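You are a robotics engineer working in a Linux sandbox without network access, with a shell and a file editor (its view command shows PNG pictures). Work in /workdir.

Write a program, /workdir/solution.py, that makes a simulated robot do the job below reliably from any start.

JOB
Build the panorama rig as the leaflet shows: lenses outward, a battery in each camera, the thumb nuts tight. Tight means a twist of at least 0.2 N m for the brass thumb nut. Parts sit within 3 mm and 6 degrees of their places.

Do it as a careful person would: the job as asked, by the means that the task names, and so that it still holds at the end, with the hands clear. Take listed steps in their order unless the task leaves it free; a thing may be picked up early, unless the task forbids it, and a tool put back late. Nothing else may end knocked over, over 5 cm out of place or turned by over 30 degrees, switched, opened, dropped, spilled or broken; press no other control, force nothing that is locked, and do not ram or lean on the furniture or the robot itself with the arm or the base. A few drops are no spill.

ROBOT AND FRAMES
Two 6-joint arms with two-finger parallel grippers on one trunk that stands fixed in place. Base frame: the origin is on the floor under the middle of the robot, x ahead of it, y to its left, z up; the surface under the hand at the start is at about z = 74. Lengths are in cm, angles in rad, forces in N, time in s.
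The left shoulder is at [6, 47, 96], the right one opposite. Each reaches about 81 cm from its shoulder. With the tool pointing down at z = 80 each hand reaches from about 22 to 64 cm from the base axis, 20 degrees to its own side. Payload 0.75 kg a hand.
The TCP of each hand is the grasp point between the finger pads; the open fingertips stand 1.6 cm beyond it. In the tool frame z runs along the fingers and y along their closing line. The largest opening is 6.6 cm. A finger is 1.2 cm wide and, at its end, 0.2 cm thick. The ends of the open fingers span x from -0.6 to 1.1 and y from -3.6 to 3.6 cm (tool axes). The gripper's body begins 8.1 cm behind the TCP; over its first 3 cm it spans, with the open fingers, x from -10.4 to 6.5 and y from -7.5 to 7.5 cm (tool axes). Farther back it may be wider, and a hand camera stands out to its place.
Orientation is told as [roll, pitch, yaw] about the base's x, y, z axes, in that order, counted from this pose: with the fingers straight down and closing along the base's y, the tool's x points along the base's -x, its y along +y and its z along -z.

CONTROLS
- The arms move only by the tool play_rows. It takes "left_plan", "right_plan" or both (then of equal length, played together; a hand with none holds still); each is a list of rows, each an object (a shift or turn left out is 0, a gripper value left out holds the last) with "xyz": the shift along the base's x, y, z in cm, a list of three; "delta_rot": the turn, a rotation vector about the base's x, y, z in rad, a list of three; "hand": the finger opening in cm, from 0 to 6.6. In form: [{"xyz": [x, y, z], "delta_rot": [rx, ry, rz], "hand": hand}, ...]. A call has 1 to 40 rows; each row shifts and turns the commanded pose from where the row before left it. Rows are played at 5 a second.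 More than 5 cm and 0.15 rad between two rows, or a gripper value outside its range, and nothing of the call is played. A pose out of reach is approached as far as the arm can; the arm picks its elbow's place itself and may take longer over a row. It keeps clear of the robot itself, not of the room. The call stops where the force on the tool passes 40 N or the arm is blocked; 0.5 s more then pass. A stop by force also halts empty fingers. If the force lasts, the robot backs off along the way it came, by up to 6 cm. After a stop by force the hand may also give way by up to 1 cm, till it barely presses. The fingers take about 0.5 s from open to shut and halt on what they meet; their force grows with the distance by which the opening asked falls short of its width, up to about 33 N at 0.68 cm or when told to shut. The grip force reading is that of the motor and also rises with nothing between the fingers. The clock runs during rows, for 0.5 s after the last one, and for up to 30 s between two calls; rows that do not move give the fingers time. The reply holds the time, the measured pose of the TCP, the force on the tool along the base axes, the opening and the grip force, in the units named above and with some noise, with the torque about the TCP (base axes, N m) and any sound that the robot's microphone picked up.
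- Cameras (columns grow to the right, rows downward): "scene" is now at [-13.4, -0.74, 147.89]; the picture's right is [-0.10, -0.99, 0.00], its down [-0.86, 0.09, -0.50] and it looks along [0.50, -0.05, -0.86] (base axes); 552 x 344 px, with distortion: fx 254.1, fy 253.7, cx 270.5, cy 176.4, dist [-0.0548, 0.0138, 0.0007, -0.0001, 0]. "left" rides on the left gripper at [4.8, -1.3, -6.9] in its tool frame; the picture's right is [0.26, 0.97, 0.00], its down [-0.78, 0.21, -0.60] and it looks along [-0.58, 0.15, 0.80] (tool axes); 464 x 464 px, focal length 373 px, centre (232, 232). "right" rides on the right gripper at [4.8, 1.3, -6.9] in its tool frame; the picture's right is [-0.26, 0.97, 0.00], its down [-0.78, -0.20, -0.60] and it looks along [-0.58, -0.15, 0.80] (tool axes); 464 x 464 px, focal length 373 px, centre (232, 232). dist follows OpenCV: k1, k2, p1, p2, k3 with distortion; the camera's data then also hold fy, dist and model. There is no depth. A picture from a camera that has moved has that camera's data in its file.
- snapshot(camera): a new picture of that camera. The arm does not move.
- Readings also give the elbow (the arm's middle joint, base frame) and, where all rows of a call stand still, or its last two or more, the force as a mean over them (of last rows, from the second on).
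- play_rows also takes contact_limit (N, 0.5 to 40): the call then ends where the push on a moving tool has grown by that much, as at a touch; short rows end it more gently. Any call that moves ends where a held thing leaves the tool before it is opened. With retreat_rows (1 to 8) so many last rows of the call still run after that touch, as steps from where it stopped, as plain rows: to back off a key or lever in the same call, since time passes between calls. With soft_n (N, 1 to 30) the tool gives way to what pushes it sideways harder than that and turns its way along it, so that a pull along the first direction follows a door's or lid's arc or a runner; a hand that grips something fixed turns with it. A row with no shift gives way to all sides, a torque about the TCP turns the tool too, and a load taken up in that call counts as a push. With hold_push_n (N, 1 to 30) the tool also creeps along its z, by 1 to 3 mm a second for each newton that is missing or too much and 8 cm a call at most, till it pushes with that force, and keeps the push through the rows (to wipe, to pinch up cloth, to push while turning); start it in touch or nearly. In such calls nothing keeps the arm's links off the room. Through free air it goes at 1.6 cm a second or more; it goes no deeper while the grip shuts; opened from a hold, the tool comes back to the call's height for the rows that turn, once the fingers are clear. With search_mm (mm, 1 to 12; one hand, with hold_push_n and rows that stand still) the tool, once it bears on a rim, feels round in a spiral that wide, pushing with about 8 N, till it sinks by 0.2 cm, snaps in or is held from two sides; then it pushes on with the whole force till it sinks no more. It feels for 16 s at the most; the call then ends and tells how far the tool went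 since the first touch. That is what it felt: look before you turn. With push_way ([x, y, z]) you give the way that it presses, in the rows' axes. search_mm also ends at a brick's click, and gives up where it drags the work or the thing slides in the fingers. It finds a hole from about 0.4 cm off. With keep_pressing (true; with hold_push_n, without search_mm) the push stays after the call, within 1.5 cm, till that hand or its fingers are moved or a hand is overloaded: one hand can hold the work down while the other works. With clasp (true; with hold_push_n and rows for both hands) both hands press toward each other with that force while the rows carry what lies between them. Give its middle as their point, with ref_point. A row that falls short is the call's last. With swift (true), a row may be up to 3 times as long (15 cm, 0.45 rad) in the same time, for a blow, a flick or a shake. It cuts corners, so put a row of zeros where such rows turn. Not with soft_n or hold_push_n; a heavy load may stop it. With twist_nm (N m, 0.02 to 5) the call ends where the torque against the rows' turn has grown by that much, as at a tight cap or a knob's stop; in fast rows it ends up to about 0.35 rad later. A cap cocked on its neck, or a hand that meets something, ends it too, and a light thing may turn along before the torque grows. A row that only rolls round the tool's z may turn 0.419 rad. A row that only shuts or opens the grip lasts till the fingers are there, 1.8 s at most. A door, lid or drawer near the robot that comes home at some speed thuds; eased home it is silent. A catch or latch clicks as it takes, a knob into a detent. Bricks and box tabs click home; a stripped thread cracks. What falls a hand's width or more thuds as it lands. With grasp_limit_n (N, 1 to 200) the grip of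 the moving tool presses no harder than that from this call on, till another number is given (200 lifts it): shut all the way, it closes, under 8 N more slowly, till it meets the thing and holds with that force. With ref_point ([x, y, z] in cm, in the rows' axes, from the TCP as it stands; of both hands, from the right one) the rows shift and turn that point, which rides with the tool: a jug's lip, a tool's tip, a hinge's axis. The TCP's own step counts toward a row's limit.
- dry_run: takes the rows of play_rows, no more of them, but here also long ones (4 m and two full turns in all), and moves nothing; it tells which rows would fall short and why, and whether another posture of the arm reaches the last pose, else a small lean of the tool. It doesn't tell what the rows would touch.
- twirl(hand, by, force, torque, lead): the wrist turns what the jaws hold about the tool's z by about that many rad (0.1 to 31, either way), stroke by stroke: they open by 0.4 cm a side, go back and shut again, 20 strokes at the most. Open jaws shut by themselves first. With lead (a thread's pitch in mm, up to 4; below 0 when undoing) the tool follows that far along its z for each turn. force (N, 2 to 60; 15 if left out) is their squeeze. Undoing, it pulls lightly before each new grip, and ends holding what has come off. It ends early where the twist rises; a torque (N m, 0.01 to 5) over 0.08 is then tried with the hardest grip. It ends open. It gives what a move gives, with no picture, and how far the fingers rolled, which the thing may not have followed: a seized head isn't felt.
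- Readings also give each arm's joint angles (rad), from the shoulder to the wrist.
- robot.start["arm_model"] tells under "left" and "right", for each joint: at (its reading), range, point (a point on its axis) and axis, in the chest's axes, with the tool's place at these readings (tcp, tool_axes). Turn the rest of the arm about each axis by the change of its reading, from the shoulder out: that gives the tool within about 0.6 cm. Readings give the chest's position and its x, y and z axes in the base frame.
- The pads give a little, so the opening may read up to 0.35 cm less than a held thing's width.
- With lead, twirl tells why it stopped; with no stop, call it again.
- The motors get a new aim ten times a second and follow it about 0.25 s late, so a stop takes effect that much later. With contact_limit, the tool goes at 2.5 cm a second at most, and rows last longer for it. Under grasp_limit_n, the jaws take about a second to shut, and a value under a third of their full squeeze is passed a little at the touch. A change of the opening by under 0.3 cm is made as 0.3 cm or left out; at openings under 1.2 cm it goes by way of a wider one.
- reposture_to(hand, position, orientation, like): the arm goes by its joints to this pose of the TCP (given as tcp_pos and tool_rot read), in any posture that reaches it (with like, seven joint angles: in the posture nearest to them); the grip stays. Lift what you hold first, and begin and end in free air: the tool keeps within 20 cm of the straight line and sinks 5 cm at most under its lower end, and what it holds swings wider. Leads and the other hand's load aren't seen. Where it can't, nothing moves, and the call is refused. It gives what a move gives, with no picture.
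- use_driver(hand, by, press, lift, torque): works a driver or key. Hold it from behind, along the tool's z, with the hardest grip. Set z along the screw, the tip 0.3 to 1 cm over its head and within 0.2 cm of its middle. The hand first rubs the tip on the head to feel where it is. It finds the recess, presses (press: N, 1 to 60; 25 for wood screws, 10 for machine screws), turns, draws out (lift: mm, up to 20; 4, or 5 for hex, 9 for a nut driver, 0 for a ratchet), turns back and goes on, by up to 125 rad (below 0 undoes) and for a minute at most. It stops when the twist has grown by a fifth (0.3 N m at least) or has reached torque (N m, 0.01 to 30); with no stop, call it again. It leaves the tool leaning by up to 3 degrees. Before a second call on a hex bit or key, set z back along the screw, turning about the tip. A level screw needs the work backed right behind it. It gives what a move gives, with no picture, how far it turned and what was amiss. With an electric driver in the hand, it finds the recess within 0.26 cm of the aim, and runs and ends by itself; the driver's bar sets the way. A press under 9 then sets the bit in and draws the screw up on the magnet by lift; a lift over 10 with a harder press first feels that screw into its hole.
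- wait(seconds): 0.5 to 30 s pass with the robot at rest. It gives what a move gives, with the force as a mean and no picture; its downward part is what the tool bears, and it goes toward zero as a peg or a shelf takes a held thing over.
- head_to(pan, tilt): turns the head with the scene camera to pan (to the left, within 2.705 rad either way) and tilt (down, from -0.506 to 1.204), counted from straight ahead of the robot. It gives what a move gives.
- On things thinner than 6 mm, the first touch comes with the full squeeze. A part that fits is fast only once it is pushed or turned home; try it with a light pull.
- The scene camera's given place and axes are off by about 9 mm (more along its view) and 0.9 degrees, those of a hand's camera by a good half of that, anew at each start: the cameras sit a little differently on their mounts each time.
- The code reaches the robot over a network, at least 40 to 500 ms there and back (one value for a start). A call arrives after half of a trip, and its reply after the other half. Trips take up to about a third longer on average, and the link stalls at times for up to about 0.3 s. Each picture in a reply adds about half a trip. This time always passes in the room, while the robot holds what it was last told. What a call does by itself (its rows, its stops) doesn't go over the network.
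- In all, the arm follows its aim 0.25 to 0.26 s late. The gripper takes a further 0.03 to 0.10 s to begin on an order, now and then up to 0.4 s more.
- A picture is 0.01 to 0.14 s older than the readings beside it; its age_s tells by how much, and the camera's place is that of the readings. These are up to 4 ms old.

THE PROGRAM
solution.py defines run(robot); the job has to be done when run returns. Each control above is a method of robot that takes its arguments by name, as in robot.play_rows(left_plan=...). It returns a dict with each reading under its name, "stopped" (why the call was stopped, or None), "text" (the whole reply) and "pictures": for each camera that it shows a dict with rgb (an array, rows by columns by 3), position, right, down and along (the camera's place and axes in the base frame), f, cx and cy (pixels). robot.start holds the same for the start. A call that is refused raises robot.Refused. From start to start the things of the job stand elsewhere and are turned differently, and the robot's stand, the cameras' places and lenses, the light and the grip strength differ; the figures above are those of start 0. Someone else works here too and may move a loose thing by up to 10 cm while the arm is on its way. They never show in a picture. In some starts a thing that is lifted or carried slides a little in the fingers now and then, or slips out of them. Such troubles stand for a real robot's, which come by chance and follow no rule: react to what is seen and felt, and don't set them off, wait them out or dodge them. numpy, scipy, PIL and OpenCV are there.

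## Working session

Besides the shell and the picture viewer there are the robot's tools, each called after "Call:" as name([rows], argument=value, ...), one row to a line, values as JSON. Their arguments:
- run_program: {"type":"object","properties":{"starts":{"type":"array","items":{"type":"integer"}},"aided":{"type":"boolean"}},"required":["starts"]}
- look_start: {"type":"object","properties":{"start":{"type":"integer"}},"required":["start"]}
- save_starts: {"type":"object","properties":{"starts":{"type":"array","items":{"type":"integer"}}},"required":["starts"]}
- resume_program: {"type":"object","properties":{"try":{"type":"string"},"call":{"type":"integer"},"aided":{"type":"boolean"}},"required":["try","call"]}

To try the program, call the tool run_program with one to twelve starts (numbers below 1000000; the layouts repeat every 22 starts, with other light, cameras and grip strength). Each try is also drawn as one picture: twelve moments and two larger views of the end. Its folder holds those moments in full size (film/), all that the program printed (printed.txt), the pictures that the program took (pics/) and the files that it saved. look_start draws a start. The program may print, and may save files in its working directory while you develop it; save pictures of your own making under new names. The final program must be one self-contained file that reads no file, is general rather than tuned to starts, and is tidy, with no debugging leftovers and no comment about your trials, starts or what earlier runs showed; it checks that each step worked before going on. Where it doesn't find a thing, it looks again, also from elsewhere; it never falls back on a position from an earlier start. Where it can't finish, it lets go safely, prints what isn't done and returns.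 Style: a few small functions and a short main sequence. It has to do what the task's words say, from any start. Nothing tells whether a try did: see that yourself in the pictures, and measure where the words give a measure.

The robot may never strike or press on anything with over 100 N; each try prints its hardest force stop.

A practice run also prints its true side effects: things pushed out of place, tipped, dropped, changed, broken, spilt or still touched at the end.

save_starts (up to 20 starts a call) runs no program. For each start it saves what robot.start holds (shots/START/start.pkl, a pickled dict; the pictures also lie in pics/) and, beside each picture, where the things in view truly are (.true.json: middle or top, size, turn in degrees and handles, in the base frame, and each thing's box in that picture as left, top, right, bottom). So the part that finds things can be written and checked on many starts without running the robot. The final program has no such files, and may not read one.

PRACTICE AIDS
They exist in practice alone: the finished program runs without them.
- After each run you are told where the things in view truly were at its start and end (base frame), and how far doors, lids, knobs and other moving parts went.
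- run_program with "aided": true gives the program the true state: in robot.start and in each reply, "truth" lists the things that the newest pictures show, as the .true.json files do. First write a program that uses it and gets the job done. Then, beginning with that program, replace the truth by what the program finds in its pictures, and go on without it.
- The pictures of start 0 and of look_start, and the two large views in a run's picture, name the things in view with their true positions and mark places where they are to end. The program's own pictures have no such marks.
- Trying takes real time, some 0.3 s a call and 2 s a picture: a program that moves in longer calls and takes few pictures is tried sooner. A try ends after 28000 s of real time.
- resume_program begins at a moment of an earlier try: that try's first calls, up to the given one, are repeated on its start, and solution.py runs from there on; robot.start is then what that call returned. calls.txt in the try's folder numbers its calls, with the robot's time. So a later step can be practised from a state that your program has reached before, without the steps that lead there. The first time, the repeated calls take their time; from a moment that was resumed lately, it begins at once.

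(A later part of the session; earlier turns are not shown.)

```bash
cd /workdir && cat src/i_job.py && cat dev/tail0.py && cat dev/x9.py && cat dev/build.py
```

```text
# ---------------------------------------------------------------- the job

# For each kind, in the leaflet's order: its host, its seats there, the turns that sit alike, how far it goes in, and
# how far above its seat the fingers let it go. A nut's seat is where the thread begins.
Joint = namedtuple('Joint', 'host seats twins depth short')
JOINTS = {
    CAMERA: Joint(BASE, [pocket @ shift(Z * 4.3) for pocket in POCKETS], [UPRIGHT], 1.05, 0),
    BATTERY: Joint(CAMERA, [shift(Z * 2.4)], spins(2), 2.6, 1.1),
    TUBE: Joint(BASE, [post @ shift(Z * 4.625) for post in POSTS],
                [spin @ flip for spin in spins(8) for flip in (UPRIGHT, INVERTED)], 9.425, 1.6),
    PLATE: Joint(BASE, [level(0, 0, 8.375, PI / 6)], spins(3), 1.925, 0),
    NUT: Joint(BASE, [post @ shift(Z * 10.3) for post in POSTS], spins(8), 1.0, 0.1),
}
FIXED, SEATED = (0.2, 0.2, 0.12, 0.006, 0.006, 0.02), (0.15, 0.15, 0.6, 0.03, 0.03, 0.05)
NUT_GRIP, NUT_OPENING = DOWN @ shift([-0.15, 0, -0.85]), 3.8
LEAD, TIGHT = 0.1 / (2 * PI), 0.34  # the thread's cm per rad; the twist aimed at, in N m


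def choose_site(bench):
    """Where on the mat the right hand reaches all of the base from straight above, with the least in the way."""
    room, reach = bench.relief(bench.base, *bench.clutter()).room(), away(bench.right.shoulder)
    cost = np.maximum(reach - 47, 0) ** 2 / 2 - 0.3 * np.minimum(room, 13) + np.maximum(24 - away(HANDOVER), 0)
    cost += 99 * (room < 10.6) + 99 * ~inside(bench.mat.pose, 8 - MAT_HALF, MAT_HALF - 8)
    for thing in bench.clutter():
        cost += np.interp(Relief(bench.mat, [thing]).room(), (10.5, 10.6, 14), (2, 1, 0))
    place = PLACES[cheapest(cost)]
    return level(*place, MAT_TOP, np.arctan2(*(bench.right.shoulder[:2] - place)[::-1]) - PI / 6)


def in_the_way(bench, thing):
    """Whether a thing lies on the site, or where the built rig would keep the hands from it."""
    rig, fixtures = Thing(RIG, bench.site), bench.others(bench.base, *bench.clutter())
    before, after = (pick_costs(bench.arms, GRIPS[thing.shape], thing, Relief(bench.mat, fixtures + more)).min()
                     for more in ([], [rig]))
    return thing.gap_to(rig) < 1.2 or after > before + 1.5


def prepare_site(bench):
    """Clears the site and brings the base there."""
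    bench.site = choose_site(bench)
    log('site',bench.site[:3,3],norm((bench.site[:3,3]-bench.right.shoulder)[:2])) #DEV
    for _ in range(20):
        near = [thing for thing in bench.clutter() if norm(thing.at - bench.site[:3, 3]) < 25 and not thing.times_parked]
        if any(bench.park(thing) for thing in near if in_the_way(bench, thing)):
            continue
        if norm(bench.base.at - bench.site[:3, 3]) < 2:
            return
        leg = bench.fetch([bench.base], [bench.site @ spin for spin in spins(3)])
        if leg:
            bench.put(leg.arm, leg.pose)
    raise Stuck('the base could not be brought within reach')


def free_seats(bench, shape):
    hosts = [bench.base] if JOINTS[shape].host is BASE else bench.all(JOINTS[shape].host, True)
    return [(host, seat) for host in hosts for seat in JOINTS[shape].seats
            if all(norm(thing.at - (host.pose @ seat)[:3, 3]) > 1.5 for thing in bench.all(shape, True))]


def install(bench, shape):
    """Fills every seat for a kind of part."""
    joint = JOINTS[shape]
    for _ in range(15 + 6 * KINDS[shape].count):
        mark_state(bench) #DEV
        seats = [(host, seat @ twin) for host, seat in free_seats(bench, shape) for twin in joint.twins]
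        if not seats:
            return
        goals = [shift(Z * joint.short) @ host.pose @ seat for host, seat in seats]
        leg = bench.fetch(bench.required(shape), goals, bench.right)
        if leg:
            insert(bench, leg, *seats[leg.goal])
    raise Stuck(f'a {shape.name} would not go into its place')


def insert(bench, leg, host, seat):
    """Puts the held thing into a seat; if it won't go in, it is set down again."""
    thing, arm, joint = leg.thing, leg.arm, JOINTS[leg.thing.shape]
    for attempt in range(4):
        if not bench.carry(arm, shift(Z * (joint.depth + 2)) @ host.pose @ seat):
            return
        view = bench.regard(arm)
        if view is None:
            break
        bench.refit(host, view, FIXED, 0, least=0.4)
        if enter(arm, host.pose @ seat, joint, feel=attempt > 0):
            bench.let_go(arm)
            thing.pose = host.pose @ seat
            check_seated(bench, arm, thing)
            return
        if not bench.holding(arm):
            return
    log('GAVE UP',thing.shape.name) #DEV
    thing.failed_grips.append(leg.grip)
    bench.set_down(arm)


def enter(arm, home, joint, feel):
    """Lowers the load into its seat, feeling for the mouth if asked to. Returns whether it went in."""
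    lowest = apply(rot_only(home), arm.load.shape.points)[:, 2].min()
    tip = apply(arm.hold @ inv(home), home[:3, 3] + Z * lowest)
    ready, way = shift(Z * (joint.depth + 0.4)) @ home @ inv(arm.hold), joint.depth - joint.short

    def sunk():
        return apply(ready, tip)[2] - 0.4 - apply(arm.tool, tip)[2]

    def note(tag): log('   ',tag,'mm',(apply(arm.tool,tip)-apply(ready,tip)+Z*.4)*10,'rot',np.degrees(rotvec(arm.tool@inv(ready))),'F',arm.reply['right_ft_force'],(arm.reply['stopped'] or '')[25:110]) #DEV
    if not arm.line(ready, 1.0):
        return False
    arm.settle(ready, tip, 0.12, 5)
    note('ready') #DEV
    arm.line(shift(-Z * 1.4) @ ready, 0.4, start=ready, learn=False)
    note('peck') #DEV
    if sunk() < 0.55 and feel:
        arm.play([], rest=3, hold_push_n=6, search_mm=4, push_way=[0, 0, -1])
        arm.lose_aim()
        note('search') #DEV
    reached = 1.0
    for depth in sorted({min(2.0, way), way}):
        if sunk() < reached - 0.45:
            return False
        if sunk() < depth + 0.1:
            arm.sink(depth + 0.2 - sunk())
            note('down') #DEV
        reached = depth
    return sunk() > way - 0.45


def check_seated(bench, arm, thing):
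    """A thing counts as fitted once it is seen in its seat."""
    home, view = thing.pose, arm.snap()
    if not bench.refit(thing, view, SEATED, 0, least=0.4):
        bench.lose(thing)
        return
    thing.fitted = norm(thing.at - home[:3, 3]) < 0.45 and thing.pose[:3, 2] @ home[:3, 2] > np.cos(0.1)
    if not thing.fitted: log('NOT SEATED') #DEV


def follow_rig(bench):
    """Finds the rig anew by its plate, since turning a nut shifts it."""
    plate = bench.all(PLATE, True)[0]
    views = bench.views_of(bench.right, plate.at, [(24, -1.5, 0, 0), (24, 0, 0, 0)])
    guesses = [plate.pose] + [pose for _, pose in hunt(views, PLATE, UPRIGHT, plate.at[2], 0.48, THIRD_CIRCLE, 1)]
    fit = max((identify(PLATE, guess, views, []) for guess in guesses), key=lambda fit: fit.support)
    log('rig %.2f'%fit.support,(fit.pose-plate.pose)[:3,3],np.degrees(rotvec(fit.pose@inv(plate.pose)))) #DEV
    if fit.support > 0.5:
        change = min((fit.pose @ spin @ inv(plate.pose) for spin in spins(3)), key=lambda T: abs(yaw_of(T)))
        base = change @ bench.base.pose
        bench.place(bench.base, level(*base[:2, 3], bench.base.at[2], yaw_of(base)))


def wrench(arm, idle):
    """Turns the gripped nut in steps, small ones once it bears. Returns whether its twist rose to tight."""
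    bearing = []
    L=[] #DEV
    while arm.q[5] < 2.55 and len(bearing) < 8:
        step = 0.05 if bearing else 0.28
        arm.sink(LEAD * step, step, rest=3)
        twist = arm.twist() - idle
        L.append(twist) #DEV
        bearing = bearing + [twist] if twist > 0.12 else []
        if len(bearing) > 1 and np.mean(bearing[-2:]) > TIGHT:
            break
    log('    wrench',np.array(L),'q6 %.2f'%arm.q[5]) #DEV
    return len(bearing) > 1 and np.mean(bearing[-2:]) > 0.26


def tighten(bench, nut):
    """Runs a nut down in whole strokes while it is surely free, and then in steps till it is tight."""
    arm = bench.right
    above = arm.joints_for(shift(nut.at + Z * 4) @ NUT_GRIP)
    if not bench.travel(arm, arm.tool_at(np.r_[above[:5], -2.7]), NUT_OPENING):
        return False
    arm.sink(0, 0.3, rest=5)
    idle = arm.twist()
    for _ in range(14):
        arm.sink(0, -2.75 - arm.q[5])
        if not bench.refit(nut, arm.snap(), (0.2, 0.2, 0.15, 0.02, 0.02, 0.01), 40, least=0.4):
            return False
        goal = shift(nut.at) @ turn(Z * yaw_of(arm.tool @ DOWN)) @ NUT_GRIP
        if arm.tool[2, 3] > goal[2, 3] + 1:
            arm.line(goal, 1.0)
        arm.settle(goal, Z, 0.1, 5)
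        free = nut.strokes < 5 and nut.at[2] > bench.base.at[2] + 9.95
        arm.jaws(0, grasp_limit_n=8 if free else 200)
        log('    grip',(apply(inv(goal)@arm.tool,Z)-Z)*10,arm.opening,free,'idle',idle,'h %.2f'%(nut.at[2]-bench.base.at[2])) #DEV
        if not 2.25 < arm.opening < 2.8:
            return False
        nut.strokes += 1
        if free:
            arm.sink(LEAD * 5.5, 2.75 - arm.q[5])
        elif wrench(arm, idle):
            return True
        arm.jaws(NUT_OPENING)
    return False


def tighten_nuts(bench):
    for _ in range(8):
        slack = [nut for nut in bench.all(NUT, True) if not nut.tight]
        if not slack:
            return
        follow_rig(bench)
        mark_state(bench) #DEV
        slack[0].tight = tighten(bench, slack[0])
        bench.let_go(bench.right, NUT_OPENING - GAP)
    raise Stuck('a nut would not come tight')


def undone(bench):
    """What is left to do, in words."""
    counts = [(KINDS[shape].count - len(bench.all(shape, True)), f'{shape.name}(s) to fit') for shape in JOINTS]
    counts.append((KINDS[NUT].count - sum(nut.tight for nut in bench.all(NUT, True)), 'nut(s) to tighten'))
    return ', '.join(f'{count} {what}' for count, what in counts if count)


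def run(robot):
    robot=Counted(robot) #DEV
    bench = Bench(robot)
    try:
        bench.survey()
        mark_state(bench) #DEV
        prepare_site(bench)
        for shape in JOINTS:
            install(bench, shape)
        tighten_nuts(bench)
    except (Stuck, robot.Refused) as trouble:
        print(f'Stopped: {trouble}')
    bench.withdraw()
    print(f'Not done: {undone(bench)}' if undone(bench) else 'The rig is built and its nuts are tight.')
    log('END',undone(bench)) #DEV


import pickle,time,io
np.set_printoptions(precision=2,suppress=True,linewidth=200)
_out=open('log.txt','w')
def log(*a): print('[%d]'%Counted.n,*a,file=_out,flush=True)
class Counted:
    n=0
    def __init__(s,r): s.r=r; s.start=r.start; s.Refused=r.Refused
    def __getattr__(s,k):
        f=getattr(s.r,k)
        def g(**kw):
            Counted.n+=1; return f(**kw)
        return g
def dump(bench,name):
    class P(pickle.Pickler):
        def persistent_id(s,o):
            if isinstance(o,Shape): return o.name.upper()
            if isinstance(o,Counted): return 'robot'
            if isinstance(o,type) and o in(Bench,Arm,Thing,View): return o.__name__
            if isinstance(o,dict) and 'text' in o and 'pictures' in o: return ('d',{k:v for k,v in o.items() if k!='pictures'})
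    for v in getattr(bench,'views',[]): v.colour=v.mixed=None
    P(open(name,'wb'),2).dump((Counted.n,bench))
def undump(name,robot):
    class U(pickle.Unpickler):
        def persistent_load(s,k): return robot if k=='robot' else k[1] if isinstance(k,tuple) else globals()[k]
    Counted.n,b=U(open(name,'rb')).load(); return b
import os
def show(view,items,others):
    os.makedirs('ov',exist_ok=True); im=cv2.resize(view.rgb[...,::-1],None,fx=2,fy=2,interpolation=cv2.INTER_CUBIC)
    for shape,pose in items:
        _,_,u,_,_=showing(view,shape,pose,screens(view,pose[:3,3],shape.size,others))
        for p in u: cv2.circle(im,tuple((((p+.5)*2-.5)*8).round().astype(int)),10,(0,0,255),-1,cv2.LINE_AA,3)
    cv2.imwrite('ov/%04d_%s.jpg'%(Counted.n,items[0][0].name),im,[1,85])
def mark_state(b): dump(b,'s%d.pkl'%Counted.n); log('=== STATE',Counted.n,b.right.reply['time'])
def run(robot):
    robot=Counted(robot); b=undump('/workdir/runs/022_start1/s635.pkl',robot); a=b.right; Counted.n=735
    nut=b.all(NUT,True)[0]; a.read(robot.start); a.lose_aim(); a.line(shift(Z*3)@a.tool); a.fix_aim()
    def tr():
        r=robot.snapshot(camera='right'); T=r.get('truth',[]); T=T['things'] if isinstance(T,dict) else T
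        n=[t for t in T if 'nut' in t['name']]; n=min(n,key=lambda t:norm(np.subtract(t['centre'],nut.at))) if n else None
        return (n and (n['centre'],n['yaw'])),[t['yaw'] for t in T if t['name'] in('rig base','blue top plate')]
    def note(t,truth=True): log(t,'off',(apply(a.tool,Z)-apply(G,Z))*10,'q6 %.2f lead %.3f'%(a.q[5],a.aim[5]-a.q[5]),'T',a.twist(),'F',a.reply['right_ft_force'],a.opening,a.reply['right_grip_force'],*(tr() if truth else ()))
    def grab(q6):
        global G
        a.sink(0,q6-a.q[5]); b.refit(nut,a.snap(),(.3,.3,.3,.02,.02,.01),60,least=.4)
        G=shift(nut.at)@turn(Z*yaw_of(a.tool@DOWN))@DOWN@shift([-.25,0,-.95])
        a.line(G,1.0); a.settle(G,Z,.1,5); note('settled',0); a.relax(rest=3); note('relaxed',0); log('leads',a.leads*1000)
        a.jaws(0,grasp_limit_n=200); note('shut')
    def release():
        a.relax(); a.jaws(4.2); note('open'); a.line(shift(Z*2)@a.tool)
    nut.pose=shift(apply(a.tool,Z*.85)-Z*3)
    grab(-2.75); high=0
    for k in range(30):
        if not a.sink(0,.06 if high else .25,rest=3): break
        high+=a.twist()>.27 or high>0; note('step')
        if high>5: break
    release()
    grab(0)
    for k in range(8):
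        if not a.sink(0,.06,rest=3): break
        note('again')
    release()
    grab(0)
    for k in range(14):
        if not a.sink(0,-.05,rest=3): break
        note('undo')
    release()
import sys,glob
def source(): return ''.join(open(f).read() for f in sorted(glob.glob('/workdir/src/*.py')))
if __name__=='__main__':
    s=source()+''.join(open(f).read() for f in sys.argv[1:])
    compile(s,'solution.py','exec'); open('/workdir/solution.py','w').write(s); print(len(s.splitlines()),'lines')
```

```bash
cd /workdir && cat src/h_skills.py && cat src/g_plan.py
```

```text
# ---------------------------------------------------------------- the bench: moving, looking, picking and putting

HOMES = {'left': level(30, 38, 100) @ DOWN, 'right': level(30, -38, 100) @ DOWN}
OVERVIEW = {'right': [(37, -46), (60, -46), (59, -19), (35, -16)], 'left': [(35, 32), (60, 33), (62, 10), (36, 8)]}
# Ways to look at a place: the distance, and the tool's spin, lean and sway.
BASE_VIEWS = [(22, -2.5, 0.6, 0), (26, -1.5, 0, 0.35), (24, -1.5, 0.3, -0.3), (28, 0, -0.2, 0), (24, 1.5, 0.3, 0.3),
              (26, 1.5, 0, -0.35), (22, 2.5, 0.6, 0)]
CLOSE_VIEWS = [(28, -2.2, 0, 0), (19, -1.3, 0, 0), (19, 0, 0, 0), (19, 1.3, 0, 0), (28, 2.2, 0, 0)]
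HANDOVER = np.array([38.0, -2.0])
STABLE = {BASE: [], CAMERA: [UPRIGHT, inv(FLAT), SIDEWAYS, inv(SIDEWAYS)], BATTERY: [UPRIGHT, FLAT, SIDEWAYS],
          TUBE: [UPRIGHT], PLATE: [UPRIGHT], NUT: [UPRIGHT, SIDEWAYS]}


class Stuck(Exception):
    pass


class Bench:
    """Both arms, and what is known to stand on the table."""

    def __init__(self, robot):
        self.left, self.right = self.arms = [Arm(robot, side) for side in SHOULDERS]
        self.mat, self.table, self.site, self.things = None, None, None, []

    def others(self, *skipped):
        return [thing for thing in self.things if thing not in skipped]

    def all(self, shape, fitted=False):
        return [thing for thing in self.things if thing.shape is shape and thing.fitted == fitted]

    def clutter(self):
        return [thing for shape in (PLATE, CAMERA, BATTERY, NUT) for thing in self.all(shape)]

    def missing(self, shape):
        return KINDS[shape].count - sum(thing.shape is shape for thing in self.things)

    def required(self, shape):
        """The loose things of a kind, of which there has to be one."""
        if not self.all(shape):
            self.search()
        if not self.all(shape):
            raise Stuck(f'a {shape.name} was not found')
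        return self.all(shape)

    @property
    def base(self):
        return self.required(BASE)[0]

    def relief(self, *skipped):
        return Relief(self.mat, self.others(*skipped))

    def travel(self, arm, goal, opening=None, land=True):
        """Up, across and down to the goal, no higher than the things on the way ask. The other arm makes room."""
        for other in self.arms:
            if other is not arm and norm((other.tool - HOMES[other.side])[:3, 3]) > 5 and goal is not HOMES[arm.side]:
                self.travel(other, HOMES[other.side])
        start, end = arm.tool, arm.joints_for(goal)
        count = int(max(np.abs(end - arm.q).max() / 0.11, norm((goal - start)[:3, 3]) / 1.5)) + 2
        poses = np.array([arm.tool_at(q) for q in np.linspace(arm.q, end, count)])
        points = hand_points(max(arm.opening, opening or 0))
        if arm.load:
            points = np.vstack([points, apply(arm.hold, arm.load.shape.points)])
        lowest = (poses[:, 2, :3] @ points.T).min(1) + poses[:, 2, 3]
        needs = 88 - lowest
        if self.mat:
            needs = np.maximum(self.relief(arm.load).depths(poses, points)[:, -1] + 0.6, MAT_TOP + 1.6 - lowest)
        needs = np.max([np.r_[needs[1:], 0], needs, np.r_[0, needs[:-1]]], 0)
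        heights = np.minimum(np.maximum.accumulate(needs), np.maximum.accumulate(needs[::-1])[::-1])
        if heights[0] > 0.3 and not arm.follow([arm.raised(start, h) for h in np.arange(heights[0], 0, -1.5)[::-1]], 1.5):
            return False
        if arm.adrift:
            arm.fix_aim()
        if not arm.follow([arm.raised(T, h) for T, h in zip(poses, heights)][1:], opening=opening):
            return False
        descent = [arm.raised(goal, h) for h in np.arange(0, heights[-1], 1.5)[::-1]]
        return not land or heights[-1] < 0.1 or arm.follow(descent, 1.5)

    def views_of(self, arm, target, ways):
        goals = [arm.viewpoint(np.array(target), *way, 85 if self.mat else 91) for way in ways]
        return [arm.snap() for goal in goals if goal is not None and self.travel(arm, goal, WIDE, not self.mat)]

    def overview(self, arm, spins=(-1.9, 0, 1.9)):
        return [view for k, place in enumerate(OVERVIEW[arm.side])
                for view in self.views_of(arm, (*place, 76), [(32, spin, 0, 0) for spin in spins[::1 - 2 * (k % 2)]])]

    def survey(self):
        """Calibrates the arms on the base and finds everything on the table."""
        views, base = self.overview(self.right), None
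        base = spot_base(views)
        if base is not None:
            views += self.views_of(self.right, base[:3, 3] + Z, BASE_VIEWS)
        views += self.overview(self.left)
        if base is None:
            base = spot_base(views + self.overview(self.right, (-1, 1)))
            if base is None:
                raise Stuck('the base was not found')
            views += self.views_of(self.right, base[:3, 3] + Z, BASE_VIEWS)
        views += self.views_of(self.left, base[:3, 3] + Z, BASE_VIEWS)
        for reach in (40, 0):
            sightings = [sight_base(view, base, (), reach, np.linspace(-0.12, 0.12, 7)) for view in views]
            if not any(sightings):
                raise Stuck('the base was not seen well enough')
            base = calibrate(self.arms, [sighting for sighting in sightings if sighting])
            for view in views:
                view.locate()
        self.site, self.things = base, [Thing(BASE, base)]
        self.mat, leaflet, tray, stand = find_fixtures(views, self.base)
        self.things += [leaflet, tray, stand] + [Thing(TUBE, stand.pose @ shift([0, y, 4.75])) for y in PEGS]
        self.table = inside(self.mat.pose, (-21, -61), (45, 61)) & ~inside(leaflet.pose, (0, -22), (40, 22))
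        self.search(views)

    def find(self, views, inspected, lost):
        """Adds the missing things that the views show, and returns the places of doubtful ones."""
        doubtful = []
        for shape in filter(self.missing, KINDS):
            hints = [lost.pose] if lost and lost.shape is shape else []
            for fit in find_loose(shape, views, self.things, self.missing(shape), self.table, hints):
                thing = Thing(shape, fit.pose)
                seen_closely = any(norm((thing.at - place)[:2]) < 4 for place in inspected)
                if self.missing(shape) and all(thing.gap_to(other) > -0.4 for other in self.things):
                    if fit.support > (0.47 if seen_closely else KINDS[shape].sure):
                        self.things.append(thing)
                    elif not seen_closely:
                        doubtful.append(thing)
        return [thing.at for thing in doubtful if self.missing(thing.shape)]

    def search(self, views=(), lost=None):
        """Looks for what is missing: closely where a thing was lost and at doubtful finds, then all over the table."""
        views, inspected, sweeps = list(views), [], [self.right, self.left]
        places = self.find(views, inspected, lost) if views else [lost.at] if lost else []
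        while any(map(self.missing, KINDS)):
            place = places[0] if places else (lost or self.mat).at
            log('search',{s.name:self.missing(s) for s in KINDS if self.missing(s)},places[:3]) #DEV
            if places and len(inspected) < 7 - 2 * len(sweeps):
                inspected.append(place)
                arm = min(self.arms, key=lambda arm: norm(arm.shoulder - place))
                views += self.views_of(arm, (*place[:2], 76), CLOSE_VIEWS)
            elif sweeps:
                sweeps.sort(key=lambda arm: norm(arm.shoulder - place))
                views += self.overview(sweeps.pop(0), (-2.3, -0.8, 0.8, 2.3))
            else:
                return
            places = self.find(views, inspected, lost)

    def lose(self, thing):
        log('LOST',thing.shape.name,thing.at) #DEV
        self.things.remove(thing)
        self.search(lost=thing)

    def refit(self, thing, view, spread=RESTING, reach=30, twins=(UPRIGHT,), least=0.5):
        """Corrects a thing's pose from one view, if that shows it."""
        others = self.others(thing)
        guesses = [thing.pose] + ([nudge([view], thing.shape, thing.pose, others, reach)] if reach else [])
        fit = best_fit(thing.shape, guesses, [view], others, (8, 5, 3, 2, 2), spread, favour=0.02)
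        if len(twins) > 1:
            fit = best_fit(thing.shape, [fit.pose @ twin for twin in twins], [view], others, (5, 3, 2), spread, favour=0.12)
        log('  refit',thing.shape.name,'%.2f'%fit.support,fit.count,(fit.pose-thing.pose)[:3,3],np.degrees(rotvec(fit.pose@inv(thing.pose)))); show(view,[(thing.shape,fit.pose)],others) #DEV
        if fit.support > least:
            self.place(thing, fit.pose)
        return fit.support > least

    def place(self, thing, pose):
        """Takes note of a thing's pose; with the base goes all that is built on it."""
        change = pose @ inv(thing.pose)
        for part in self.things:
            if part is thing or (part.fitted and thing.shape is BASE):
                part.pose = change @ part.pose

    def holding(self, arm):
        """Whether the load is still between the fingers; if it isn't, it is looked for."""
        thing = arm.load
        if arm.opening < arm.width - 0.45:
            arm.load = None
            self.lose(thing)
        return arm.load is not None

    def regard(self, arm):
        """Corrects how the load lies in the fingers. Returns the view, if it showed the load."""
        thing, view = arm.load, arm.snap()
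        slips = [step_pose([x, 0, z, 0, 0, 0]) for z in (0, -0.5, 0.5, 1, 1.6) for x in (0, -0.6, 0.6)]
        for swings in [0], [0, -0.25, 0.25, -0.5, 0.5]:
            guesses = [view.tool @ slip @ shift(PAD) @ turn(Y * swing) @ shift(-PAD) @ arm.hold
                       for swing in swings for slip in slips]
            fit = best_fit(thing.shape, guesses, [view], (), (12, 8, 5, 3, 2, 2), (0.4, 0.12, 0.4, 0.02, 0.12, 0.02),
                           view.tool, favour=0.08)
            if fit.support > 0.55:
                break
        log('  hold',thing.shape.name,'%.2f'%fit.support,fit.count,(inv(view.tool)@fit.pose-arm.hold)[:3,3],np.degrees(rotvec(inv(view.tool)@fit.pose@inv(arm.hold))),arm.opening); show(view,[(thing.shape,fit.pose)],[]) #DEV
        if fit.support < 0.4:
            return None
        thing.pose, arm.hold = fit.pose, inv(view.tool) @ fit.pose
        return view

    def pick(self, thing, arm, grip):
        """Looks at a thing from close by and takes it, unless it lies otherwise than was planned for."""
        planned = thing.pose @ grip.pose
        if not self.travel(arm, planned @ shift(-Z * LOOK), grip.span + GAP):
            thing.failed_grips.append(grip)
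            return False
        if not self.refit(thing, arm.snap(), twins=KINDS[thing.shape].twins):
            self.lose(thing)
            return False
        goal = thing.pose @ grip.pose
        if norm((goal - planned)[:3, 3]) > 0.7 or norm(rotvec(inv(planned) @ goal)) > 0.2:
            return False
        near = goal @ shift(-Z * 2.5)
        if arm.line(near):
            arm.settle(near, Z, 0.2, 3)
            if arm.line(goal, 1.0, start=near) and arm.settle(goal, Z, 0.25, 2):
                off = apply(inv(goal) @ arm.tool, PAD) - PAD
                arm.jaws(0, grasp_limit_n=200)
                log('  shut',thing.shape.name,arm.side,off,arm.opening,grip[1:],'lean %.0f'%np.degrees(np.arccos(-goal[2,2]))) #DEV
                if grip.width - 0.45 < arm.opening < grip.span + 0.3:
                    arm.load, arm.width, arm.hold = thing, grip.width, shift(-off * [1, 0, 1]) @ inv(grip.pose)
                    return True
        log('MISSED',thing.shape.name,apply(inv(goal) @ arm.tool, PAD) - PAD,arm.reply[arm.side+'_ft_force']) #DEV
        thing.failed_grips.append(grip)
        self.let_go(arm, grip.span)
        return False

    def let_go(self, arm, span=0.0):
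        arm.load = None
        arm.jaws((span or arm.opening + 0.1) + GAP)
        arm.line(arm.tool @ shift(-Z * LOOK), 1.5)

    def carry(self, arm, pose):
        """Takes the load to a pose. Returns whether it is still held."""
        for _ in range(3):
            arrived = self.travel(arm, pose @ inv(arm.hold))
            if not arrived:
                arm.play([], rest=2)
            if not self.holding(arm) or arrived:
                break
        return arm.load is not None

    def put(self, arm, pose):
        thing = arm.load
        if self.carry(arm, shift(Z * 1.8) @ pose):
            self.regard(arm)
            goal = pose @ inv(arm.hold)
            if arm.line(shift(Z * 0.7) @ goal, 1.0):
                arm.line(shift(Z * -0.3) @ goal, 0.5, learn=False)
            log('  down',(thing.pose-pose)[:3,3]) #DEV
            self.let_go(arm)
            thing.pose = shift((thing.at - pose[:3, 3]) * [1, 1, 0]) @ pose
            if not self.refit(thing, arm.snap()):
                self.lose(thing)

    def set_down(self, arm):
        """Puts the load on a free place, as it is held."""
        thing, relief = arm.load, self.relief(arm.load)
        poses = resting(thing.shape, self.spots(thing.shape, 2), [rot_only(levelled(thing.shape, thing.pose))], relief)
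        costs = grip_costs(arm, [Grip(inv(arm.hold), arm.width, arm.width, 0)], poses, relief)
        if np.isinf(costs).all():
            raise Stuck(f'no place was found for the {thing.shape.name}')
        self.put(arm, poses[costs.argmin()])

    def spots(self, shape, handovers=0):
        """Free flat places for a thing: a handy one for each arm, and some that both arms reach."""
        relief, foot = self.relief(), shape.size - (shape is CAMERA)
        room, (left, right) = relief.room(), (away(arm.shoulder) for arm in self.arms)
        on_mat = inside(self.mat.pose, min(foot, 3) - MAT_HALF, MAT_HALF - min(foot, 3))
        free = on_mat | ~inside(self.mat.pose, -MAT_HALF - foot - 1.5, MAT_HALF + foot + 1.5)
        free &= inside(self.mat.pose, (-14, -53), (40, 53)) & (room > foot + 1) & (away(self.site[:, 3]) > foot + 10.5)
        crowding = 2 * ~on_mat - 1.5 * np.minimum(room, foot + 5)
        hindrance = 2 * np.maximum(19 - away(self.site[:, 3]), 0) + np.maximum(foot + 9 - away(HANDOVER), 0)
        wishes = [hindrance + (right - 44) ** 2 / 15, hindrance + (left - 47) ** 2 / 15]
        spots = []
        for wish in wishes + [left + 5 * np.maximum(right - 56, 0)] * handovers:
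            cell = cheapest(np.where(free, wish + crowding, np.inf))
            spots += [np.r_[PLACES[cell], relief.floor[cell]]] if free[cell] else []
            free &= away(PLACES[cell]) > 3.5
        return spots

    def park(self, thing):
        """Takes a thing by any grip to a handy place, lying as it does. Returns whether there was a way to try."""
        grips, relief = GRIPS[thing.shape] + rough_grips(thing), self.relief(thing)
        picks = pick_costs(self.arms, grips, thing, relief)
        few = np.argsort(picks.min(0))[:200]
        goals = resting(thing.shape, self.spots(thing.shape), [rot_only(thing.pose)], relief)
        leg = route(self.arms, [grips[k] for k in few], [(thing, picks[:, few])], [], goals, relief) if goals else None
        if leg: log('park',thing.shape.name,thing.at,leg.arm.side,'->',leg.pose[:3,3],leg.grip[1:]) #DEV
        if leg and self.pick(*leg[:3]):
            thing.times_parked += 1
            self.put(leg.arm, leg.pose)
        return leg is not None

    def make_way(self, things):
        """Parks one of some things that no good grip takes, or else a neighbour of theirs."""
        def gap(thing):
            return min(norm(thing.at - other.at) for other in things)

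        near = [thing for thing in self.clutter() if gap(thing) < 22 and thing.times_parked < 4]
        if not any(map(self.park, sorted(near, key=lambda thing: gap(thing) + 6 * thing.times_parked))):
            raise Stuck(f'no way was found to take a {things[0].shape.name}')

    def fetch(self, things, goals, fitter=None):
        """Does one leg of the way of one of the things to one of the goals.

        The last leg is returned, with the thing still in the hand.
        """
        shape, relief = things[0].shape, self.relief(*things[:len(things) == 1])
        starts = [(thing, pick_costs(self.arms, GRIPS[shape], thing, self.relief(thing))) for thing in things]
        stops = resting(shape, self.spots(shape, 3), STABLE[shape], self.relief())
        leg = route(self.arms, GRIPS[shape], starts, stops, goals, relief, fitter)
        if leg: log('leg',shape.name,leg.thing.at,leg.arm.side,'->',leg.pose[:3,3],leg.goal) #DEV
        if leg is None:
            self.make_way(things)
        elif self.pick(*leg[:3]):
            if leg.goal is not None:
                return leg
            self.put(leg.arm, leg.pose)
        return None

    def withdraw(self):
        """Sets down what is held and takes both hands clear."""
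        for arm in self.arms:
            try:
                if arm.load:
                    self.set_down(arm)
                self.travel(arm, HOMES[arm.side])
            except (Stuck, arm.robot.Refused) as trouble:
                print(f'The {arm.side} hand could not withdraw: {trouble}')



# ---------------------------------------------------------------- planning

PAD = np.array([0.35, 0, 0.6])
GAP, LOOK = 1.4, 7.0  # how much wider than a thing the fingers open, and from how far back the hand looks at it
MARGINS, MARGIN_COSTS = (0.3, 0.6, 1.0, 2.0), (np.inf, 2.0, 0.7, 0.2, 0.0)


class Relief:
    """The heights of the mat and the things on the table, grown by each of the margins."""

    def __init__(self, mat, things):
        self.floor = np.where(inside(mat.pose, -MAT_HALF - 0.3, MAT_HALF + 0.3), MAT_TOP, TABLE)
        self.tops = np.float32(np.where(inside(mat.pose, (-99, -99), (99, WALL_Y)), 99, PLATFORM_TOP * (PLACES[..., 0] < 18)))
        boxes = np.vstack([apply(thing.pose, thing.shape.corners) for thing in things])
        for box in boxes[np.argsort(boxes[..., 2].max(1))]:
            hull = cv2.convexHull(np.int32((box[:, 1::-1] - CORNER[::-1]) / CELL * 8))
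            cv2.fillConvexPoly(self.tops, hull, float(box[:, 2].max()), shift=3)
        discs = [np.uint8(np.hypot(*np.mgrid[-8:9, -8:9]) * CELL <= margin) for margin in MARGINS]
        self.maps = np.stack([np.maximum(self.floor + 0.12, cv2.dilate(self.tops, disc) + margin / 2)
                              for disc, margin in zip(discs, MARGINS)], -1).astype(np.float32)

    def depths(self, poses, points):
        """For each pose and margin, how deep the points that it carries dip into the relief."""
        world = np.float32(poses[:, :3, :3]) @ np.float32(points.T) + np.float32(poses[:, :3, 3:])
        i, j = (np.clip((world[:, k] - CORNER[k]) / CELL + 0.5, 0, CELLS[k] - 1).astype(int) for k in range(2))
        return (self.maps[i, j] - world[:, 2, :, None]).max(1)

    def room(self):
        """The map of the distances to the nearest thing."""
        return cv2.distanceTransform(np.uint8(self.tops == 0), cv2.DIST_L2, 5) * CELL


# The tool's pose on a thing, the width that the shut fingers hold, the span that the open ones must clear, and a cost.
Grip = namedtuple('Grip', 'pose width span cost')


def pinches(point, axis, width, backs=(0,), cost=0.0):
    """Grips from all round a closing axis, with the pads at a point or so far back from it."""
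    grips = []
    for angle, y, back in itertools.product(np.arange(24) * PI / 12, (axis, -axis), backs):
        z, T = np.cos(angle) * np.roll(axis, 1) + np.sin(angle) * np.roll(axis, 2), shift(point)
        T[:3, :3] = np.transpose([cross(y, z), y, z])
        grips.append(Grip(T @ shift(-PAD - Z * back), width, width, cost + 0.4 * back))
    return grips


def repeated(grips, twins):
    return [grip._replace(pose=twin @ grip.pose) for twin in twins for grip in grips]


GRIPS = {
    BASE: repeated([Grip(pocket @ shift(Z * 2.12) @ turn(X * s * lean) @ turn(Z * s * PI / 2) @ DOWN @ shift(-PAD),
                         3.18, 3.18, lean) for pocket, s in zip(POCKETS, (1, -1)) for lean in (0.25, 0.35, 0.45, 0.51)],
                   spins(3)),
    CAMERA: pinches((0.3, 0.4, 1.55), X, 3.1) + pinches(0 * Z, Y, 4.6, (0, 0.5)) + pinches(1.8 * Z, Y, 4.6),
    BATTERY: (pinches(1.05 * Z, X, 1.1) + pinches(0 * Z, X, 1.1, cost=0.1)
              + pinches(0 * Z, Y, 3.2, (0, 0.65, 0.9)) + pinches(0 * Z, Z, 3.4, (0, 0.65, 0.9))),
    TUBE: repeated(pinches(2.8 * Z, X, 1.4) + pinches(1.6 * Z, X, 1.4, (0.5, 0.8)), spins(8, PI)),
    PLATE: repeated(pinches(2.0 * Z, X, 2.8), spins(12, PI)),
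    NUT: repeated(pinches(0 * Z, X, 2.6, (0.15, 0.65)), spins(8, PI)),
}
# Closing axis, width, and the values of x, y and z to which the fingertips may come.
FACES = {
    CAMERA: [(X, 3.1, ([0.3], [-0.2, 0.4, 1], [0.95, 1.55, 2.15])),
             (Y, 4.6, ([-0.4, 0, 0.4], [0], [-2.3, -1.2, 0, 1.2, 2.3]))],
    BATTERY: [(X, 1.1, ([0], [-1, 0, 1], [-1.1, 0, 1.1])), (Y, 3.2, ([-0.15, 0, 0.15], [0], [-1, 0, 1])),
              (Z, 3.4, ([-0.15, 0, 0.15], [-0.9, 0, 0.9], [0]))],
}


def rough_grips(thing):
    """More grips for a thing that is hard to reach: near its edges, and askew about the vertical."""
    grips, up = [], thing.pose[2, :3]
    for axis, width, lattice in FACES.get(thing.shape, []):
        for point in np.array([*itertools.product(*lattice)]):
            pinched = [g for g in pinches(point, axis, width, (0.8,)) if up @ g.pose[:3, 2] < -0.3 and abs(up @ axis) < 0.5]
            for grip, skew in itertools.product(pinched, (0, -0.2, 0.2, -0.4, 0.4)):
                pose = shift(point) @ turn(up * skew) @ shift(-point) @ grip.pose
                x, y, z = apply(inv(pose), thing.shape.points).T
                y = y[(z < 1.8) & (np.abs(x - 0.37) < 1.3 - 0.33 * z)]
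                grips.append(Grip(pose @ shift(Y * (y.max() + y.min()) / 2), width, np.ceil(np.ptp(y) * 4) / 4,
                                  1 + 0.4 * norm(point) + 5 * abs(skew)))
    return [grip for grip in grips if grip.span < WIDE - 0.8]


def grip_costs(arm, grips, poses, relief, upright=1.0):
    """For each pose of a thing and each grip, the cost of having the open hand there; infinite where it cannot be."""
    holds, _, spans, extras = (np.array(column) for column in zip(*grips))
    tools = np.reshape(poses, (len(poses), 1, 4, 4)) @ holds
    leans = np.arccos(np.clip(-tools[..., 2, 2], -1, 1))
    costs, able = np.full(leans.shape, np.inf), leans < 1.25
    able[able] = arm.reaches(tools[able], 0.02) & arm.reaches(tools[able] @ shift(-Z * LOOK), -0.05)
    for span in np.unique(spans):
        pairs, points = np.argwhere(able & (spans == span)), hand_points(min(span + GAP, WIDE))
        for k in range(0, len(pairs), 400):
            some = tuple(pairs[k:k + 400].T)
            clear = (relief.depths(tools[some], points) < 0).sum(1)
            costs[some] = 1 + np.take(MARGIN_COSTS, clear) + ~arm.reaches(tools[some], 0.1)
    return costs + upright * leans * (0.5 + leans) + extras


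def pick_costs(arms, grips, thing, relief):
    """The costs, for each arm and grip, of taking a thing where it lies; grips like those that failed cost more."""
    holds = np.array([grip.pose for grip in grips])
    failures = sum(np.abs(holds - failed.pose).sum((1, 2)) < 1.5 for failed in thing.failed_grips)
    return np.vstack([grip_costs(arm, grips, [thing.pose], relief) for arm in arms]) + 2.5 * failures


Leg = namedtuple('Leg', 'thing arm grip pose goal')


def route(arms, grips, starts, stops, goals, relief, fitter=None):
    """The first leg of the cheapest way for one of some things to one of the goals, with regrasps at the stops.

    `starts` pairs each thing with its pick costs. Only the `fitter`, if given, may end the way, and it should not
    lean there. The leg's goal is that goal's number, or None if it ends at a stop.
    """
    def at_goals(arm):
        return grip_costs(arm, grips, goals, relief, 12.0 if fitter else 1.0) + (0 if fitter in (None, arm) else np.inf)

    poses, first = [*goals, *stops], len(goals)
    costs = np.array([np.vstack([at_goals(arm), grip_costs(arm, grips, stops, relief)]) for arm in arms])
    to_go = np.r_[np.zeros(first), np.full(len(stops), np.inf)]
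    for _ in range(4):
        onward = (costs + to_go[:, None]).min(1, keepdims=True)
        to_go[first:] = 2 + (costs + onward).min((0, 2))[first:]
    totals = np.array([picks[:, None] for _, picks in starts]) + costs + to_go[:, None]
    start, arm, place, grip = cheapest(totals)
    log('route',starts[0][0].shape.name,totals.min((1,2,3))) #DEV
    if np.isinf(totals.min()):
        return None
    return Leg(starts[start][0], arms[arm], grips[grip], poses[place], place if place < first else None)


def resting(shape, spots, attitudes, relief):
    """Poses in which a thing stands free at the spots."""
    poses = np.array([shift(spot - Z * apply(attitude, shape.points)[:, 2].min()) @ spin @ attitude
                      for spot in spots for attitude in attitudes for spin in spins(12)]).reshape(-1, 4, 4)
    return list(poses[relief.depths(shift(Z * 0.2) @ poses, shape.points)[:, 2] < 0])
```

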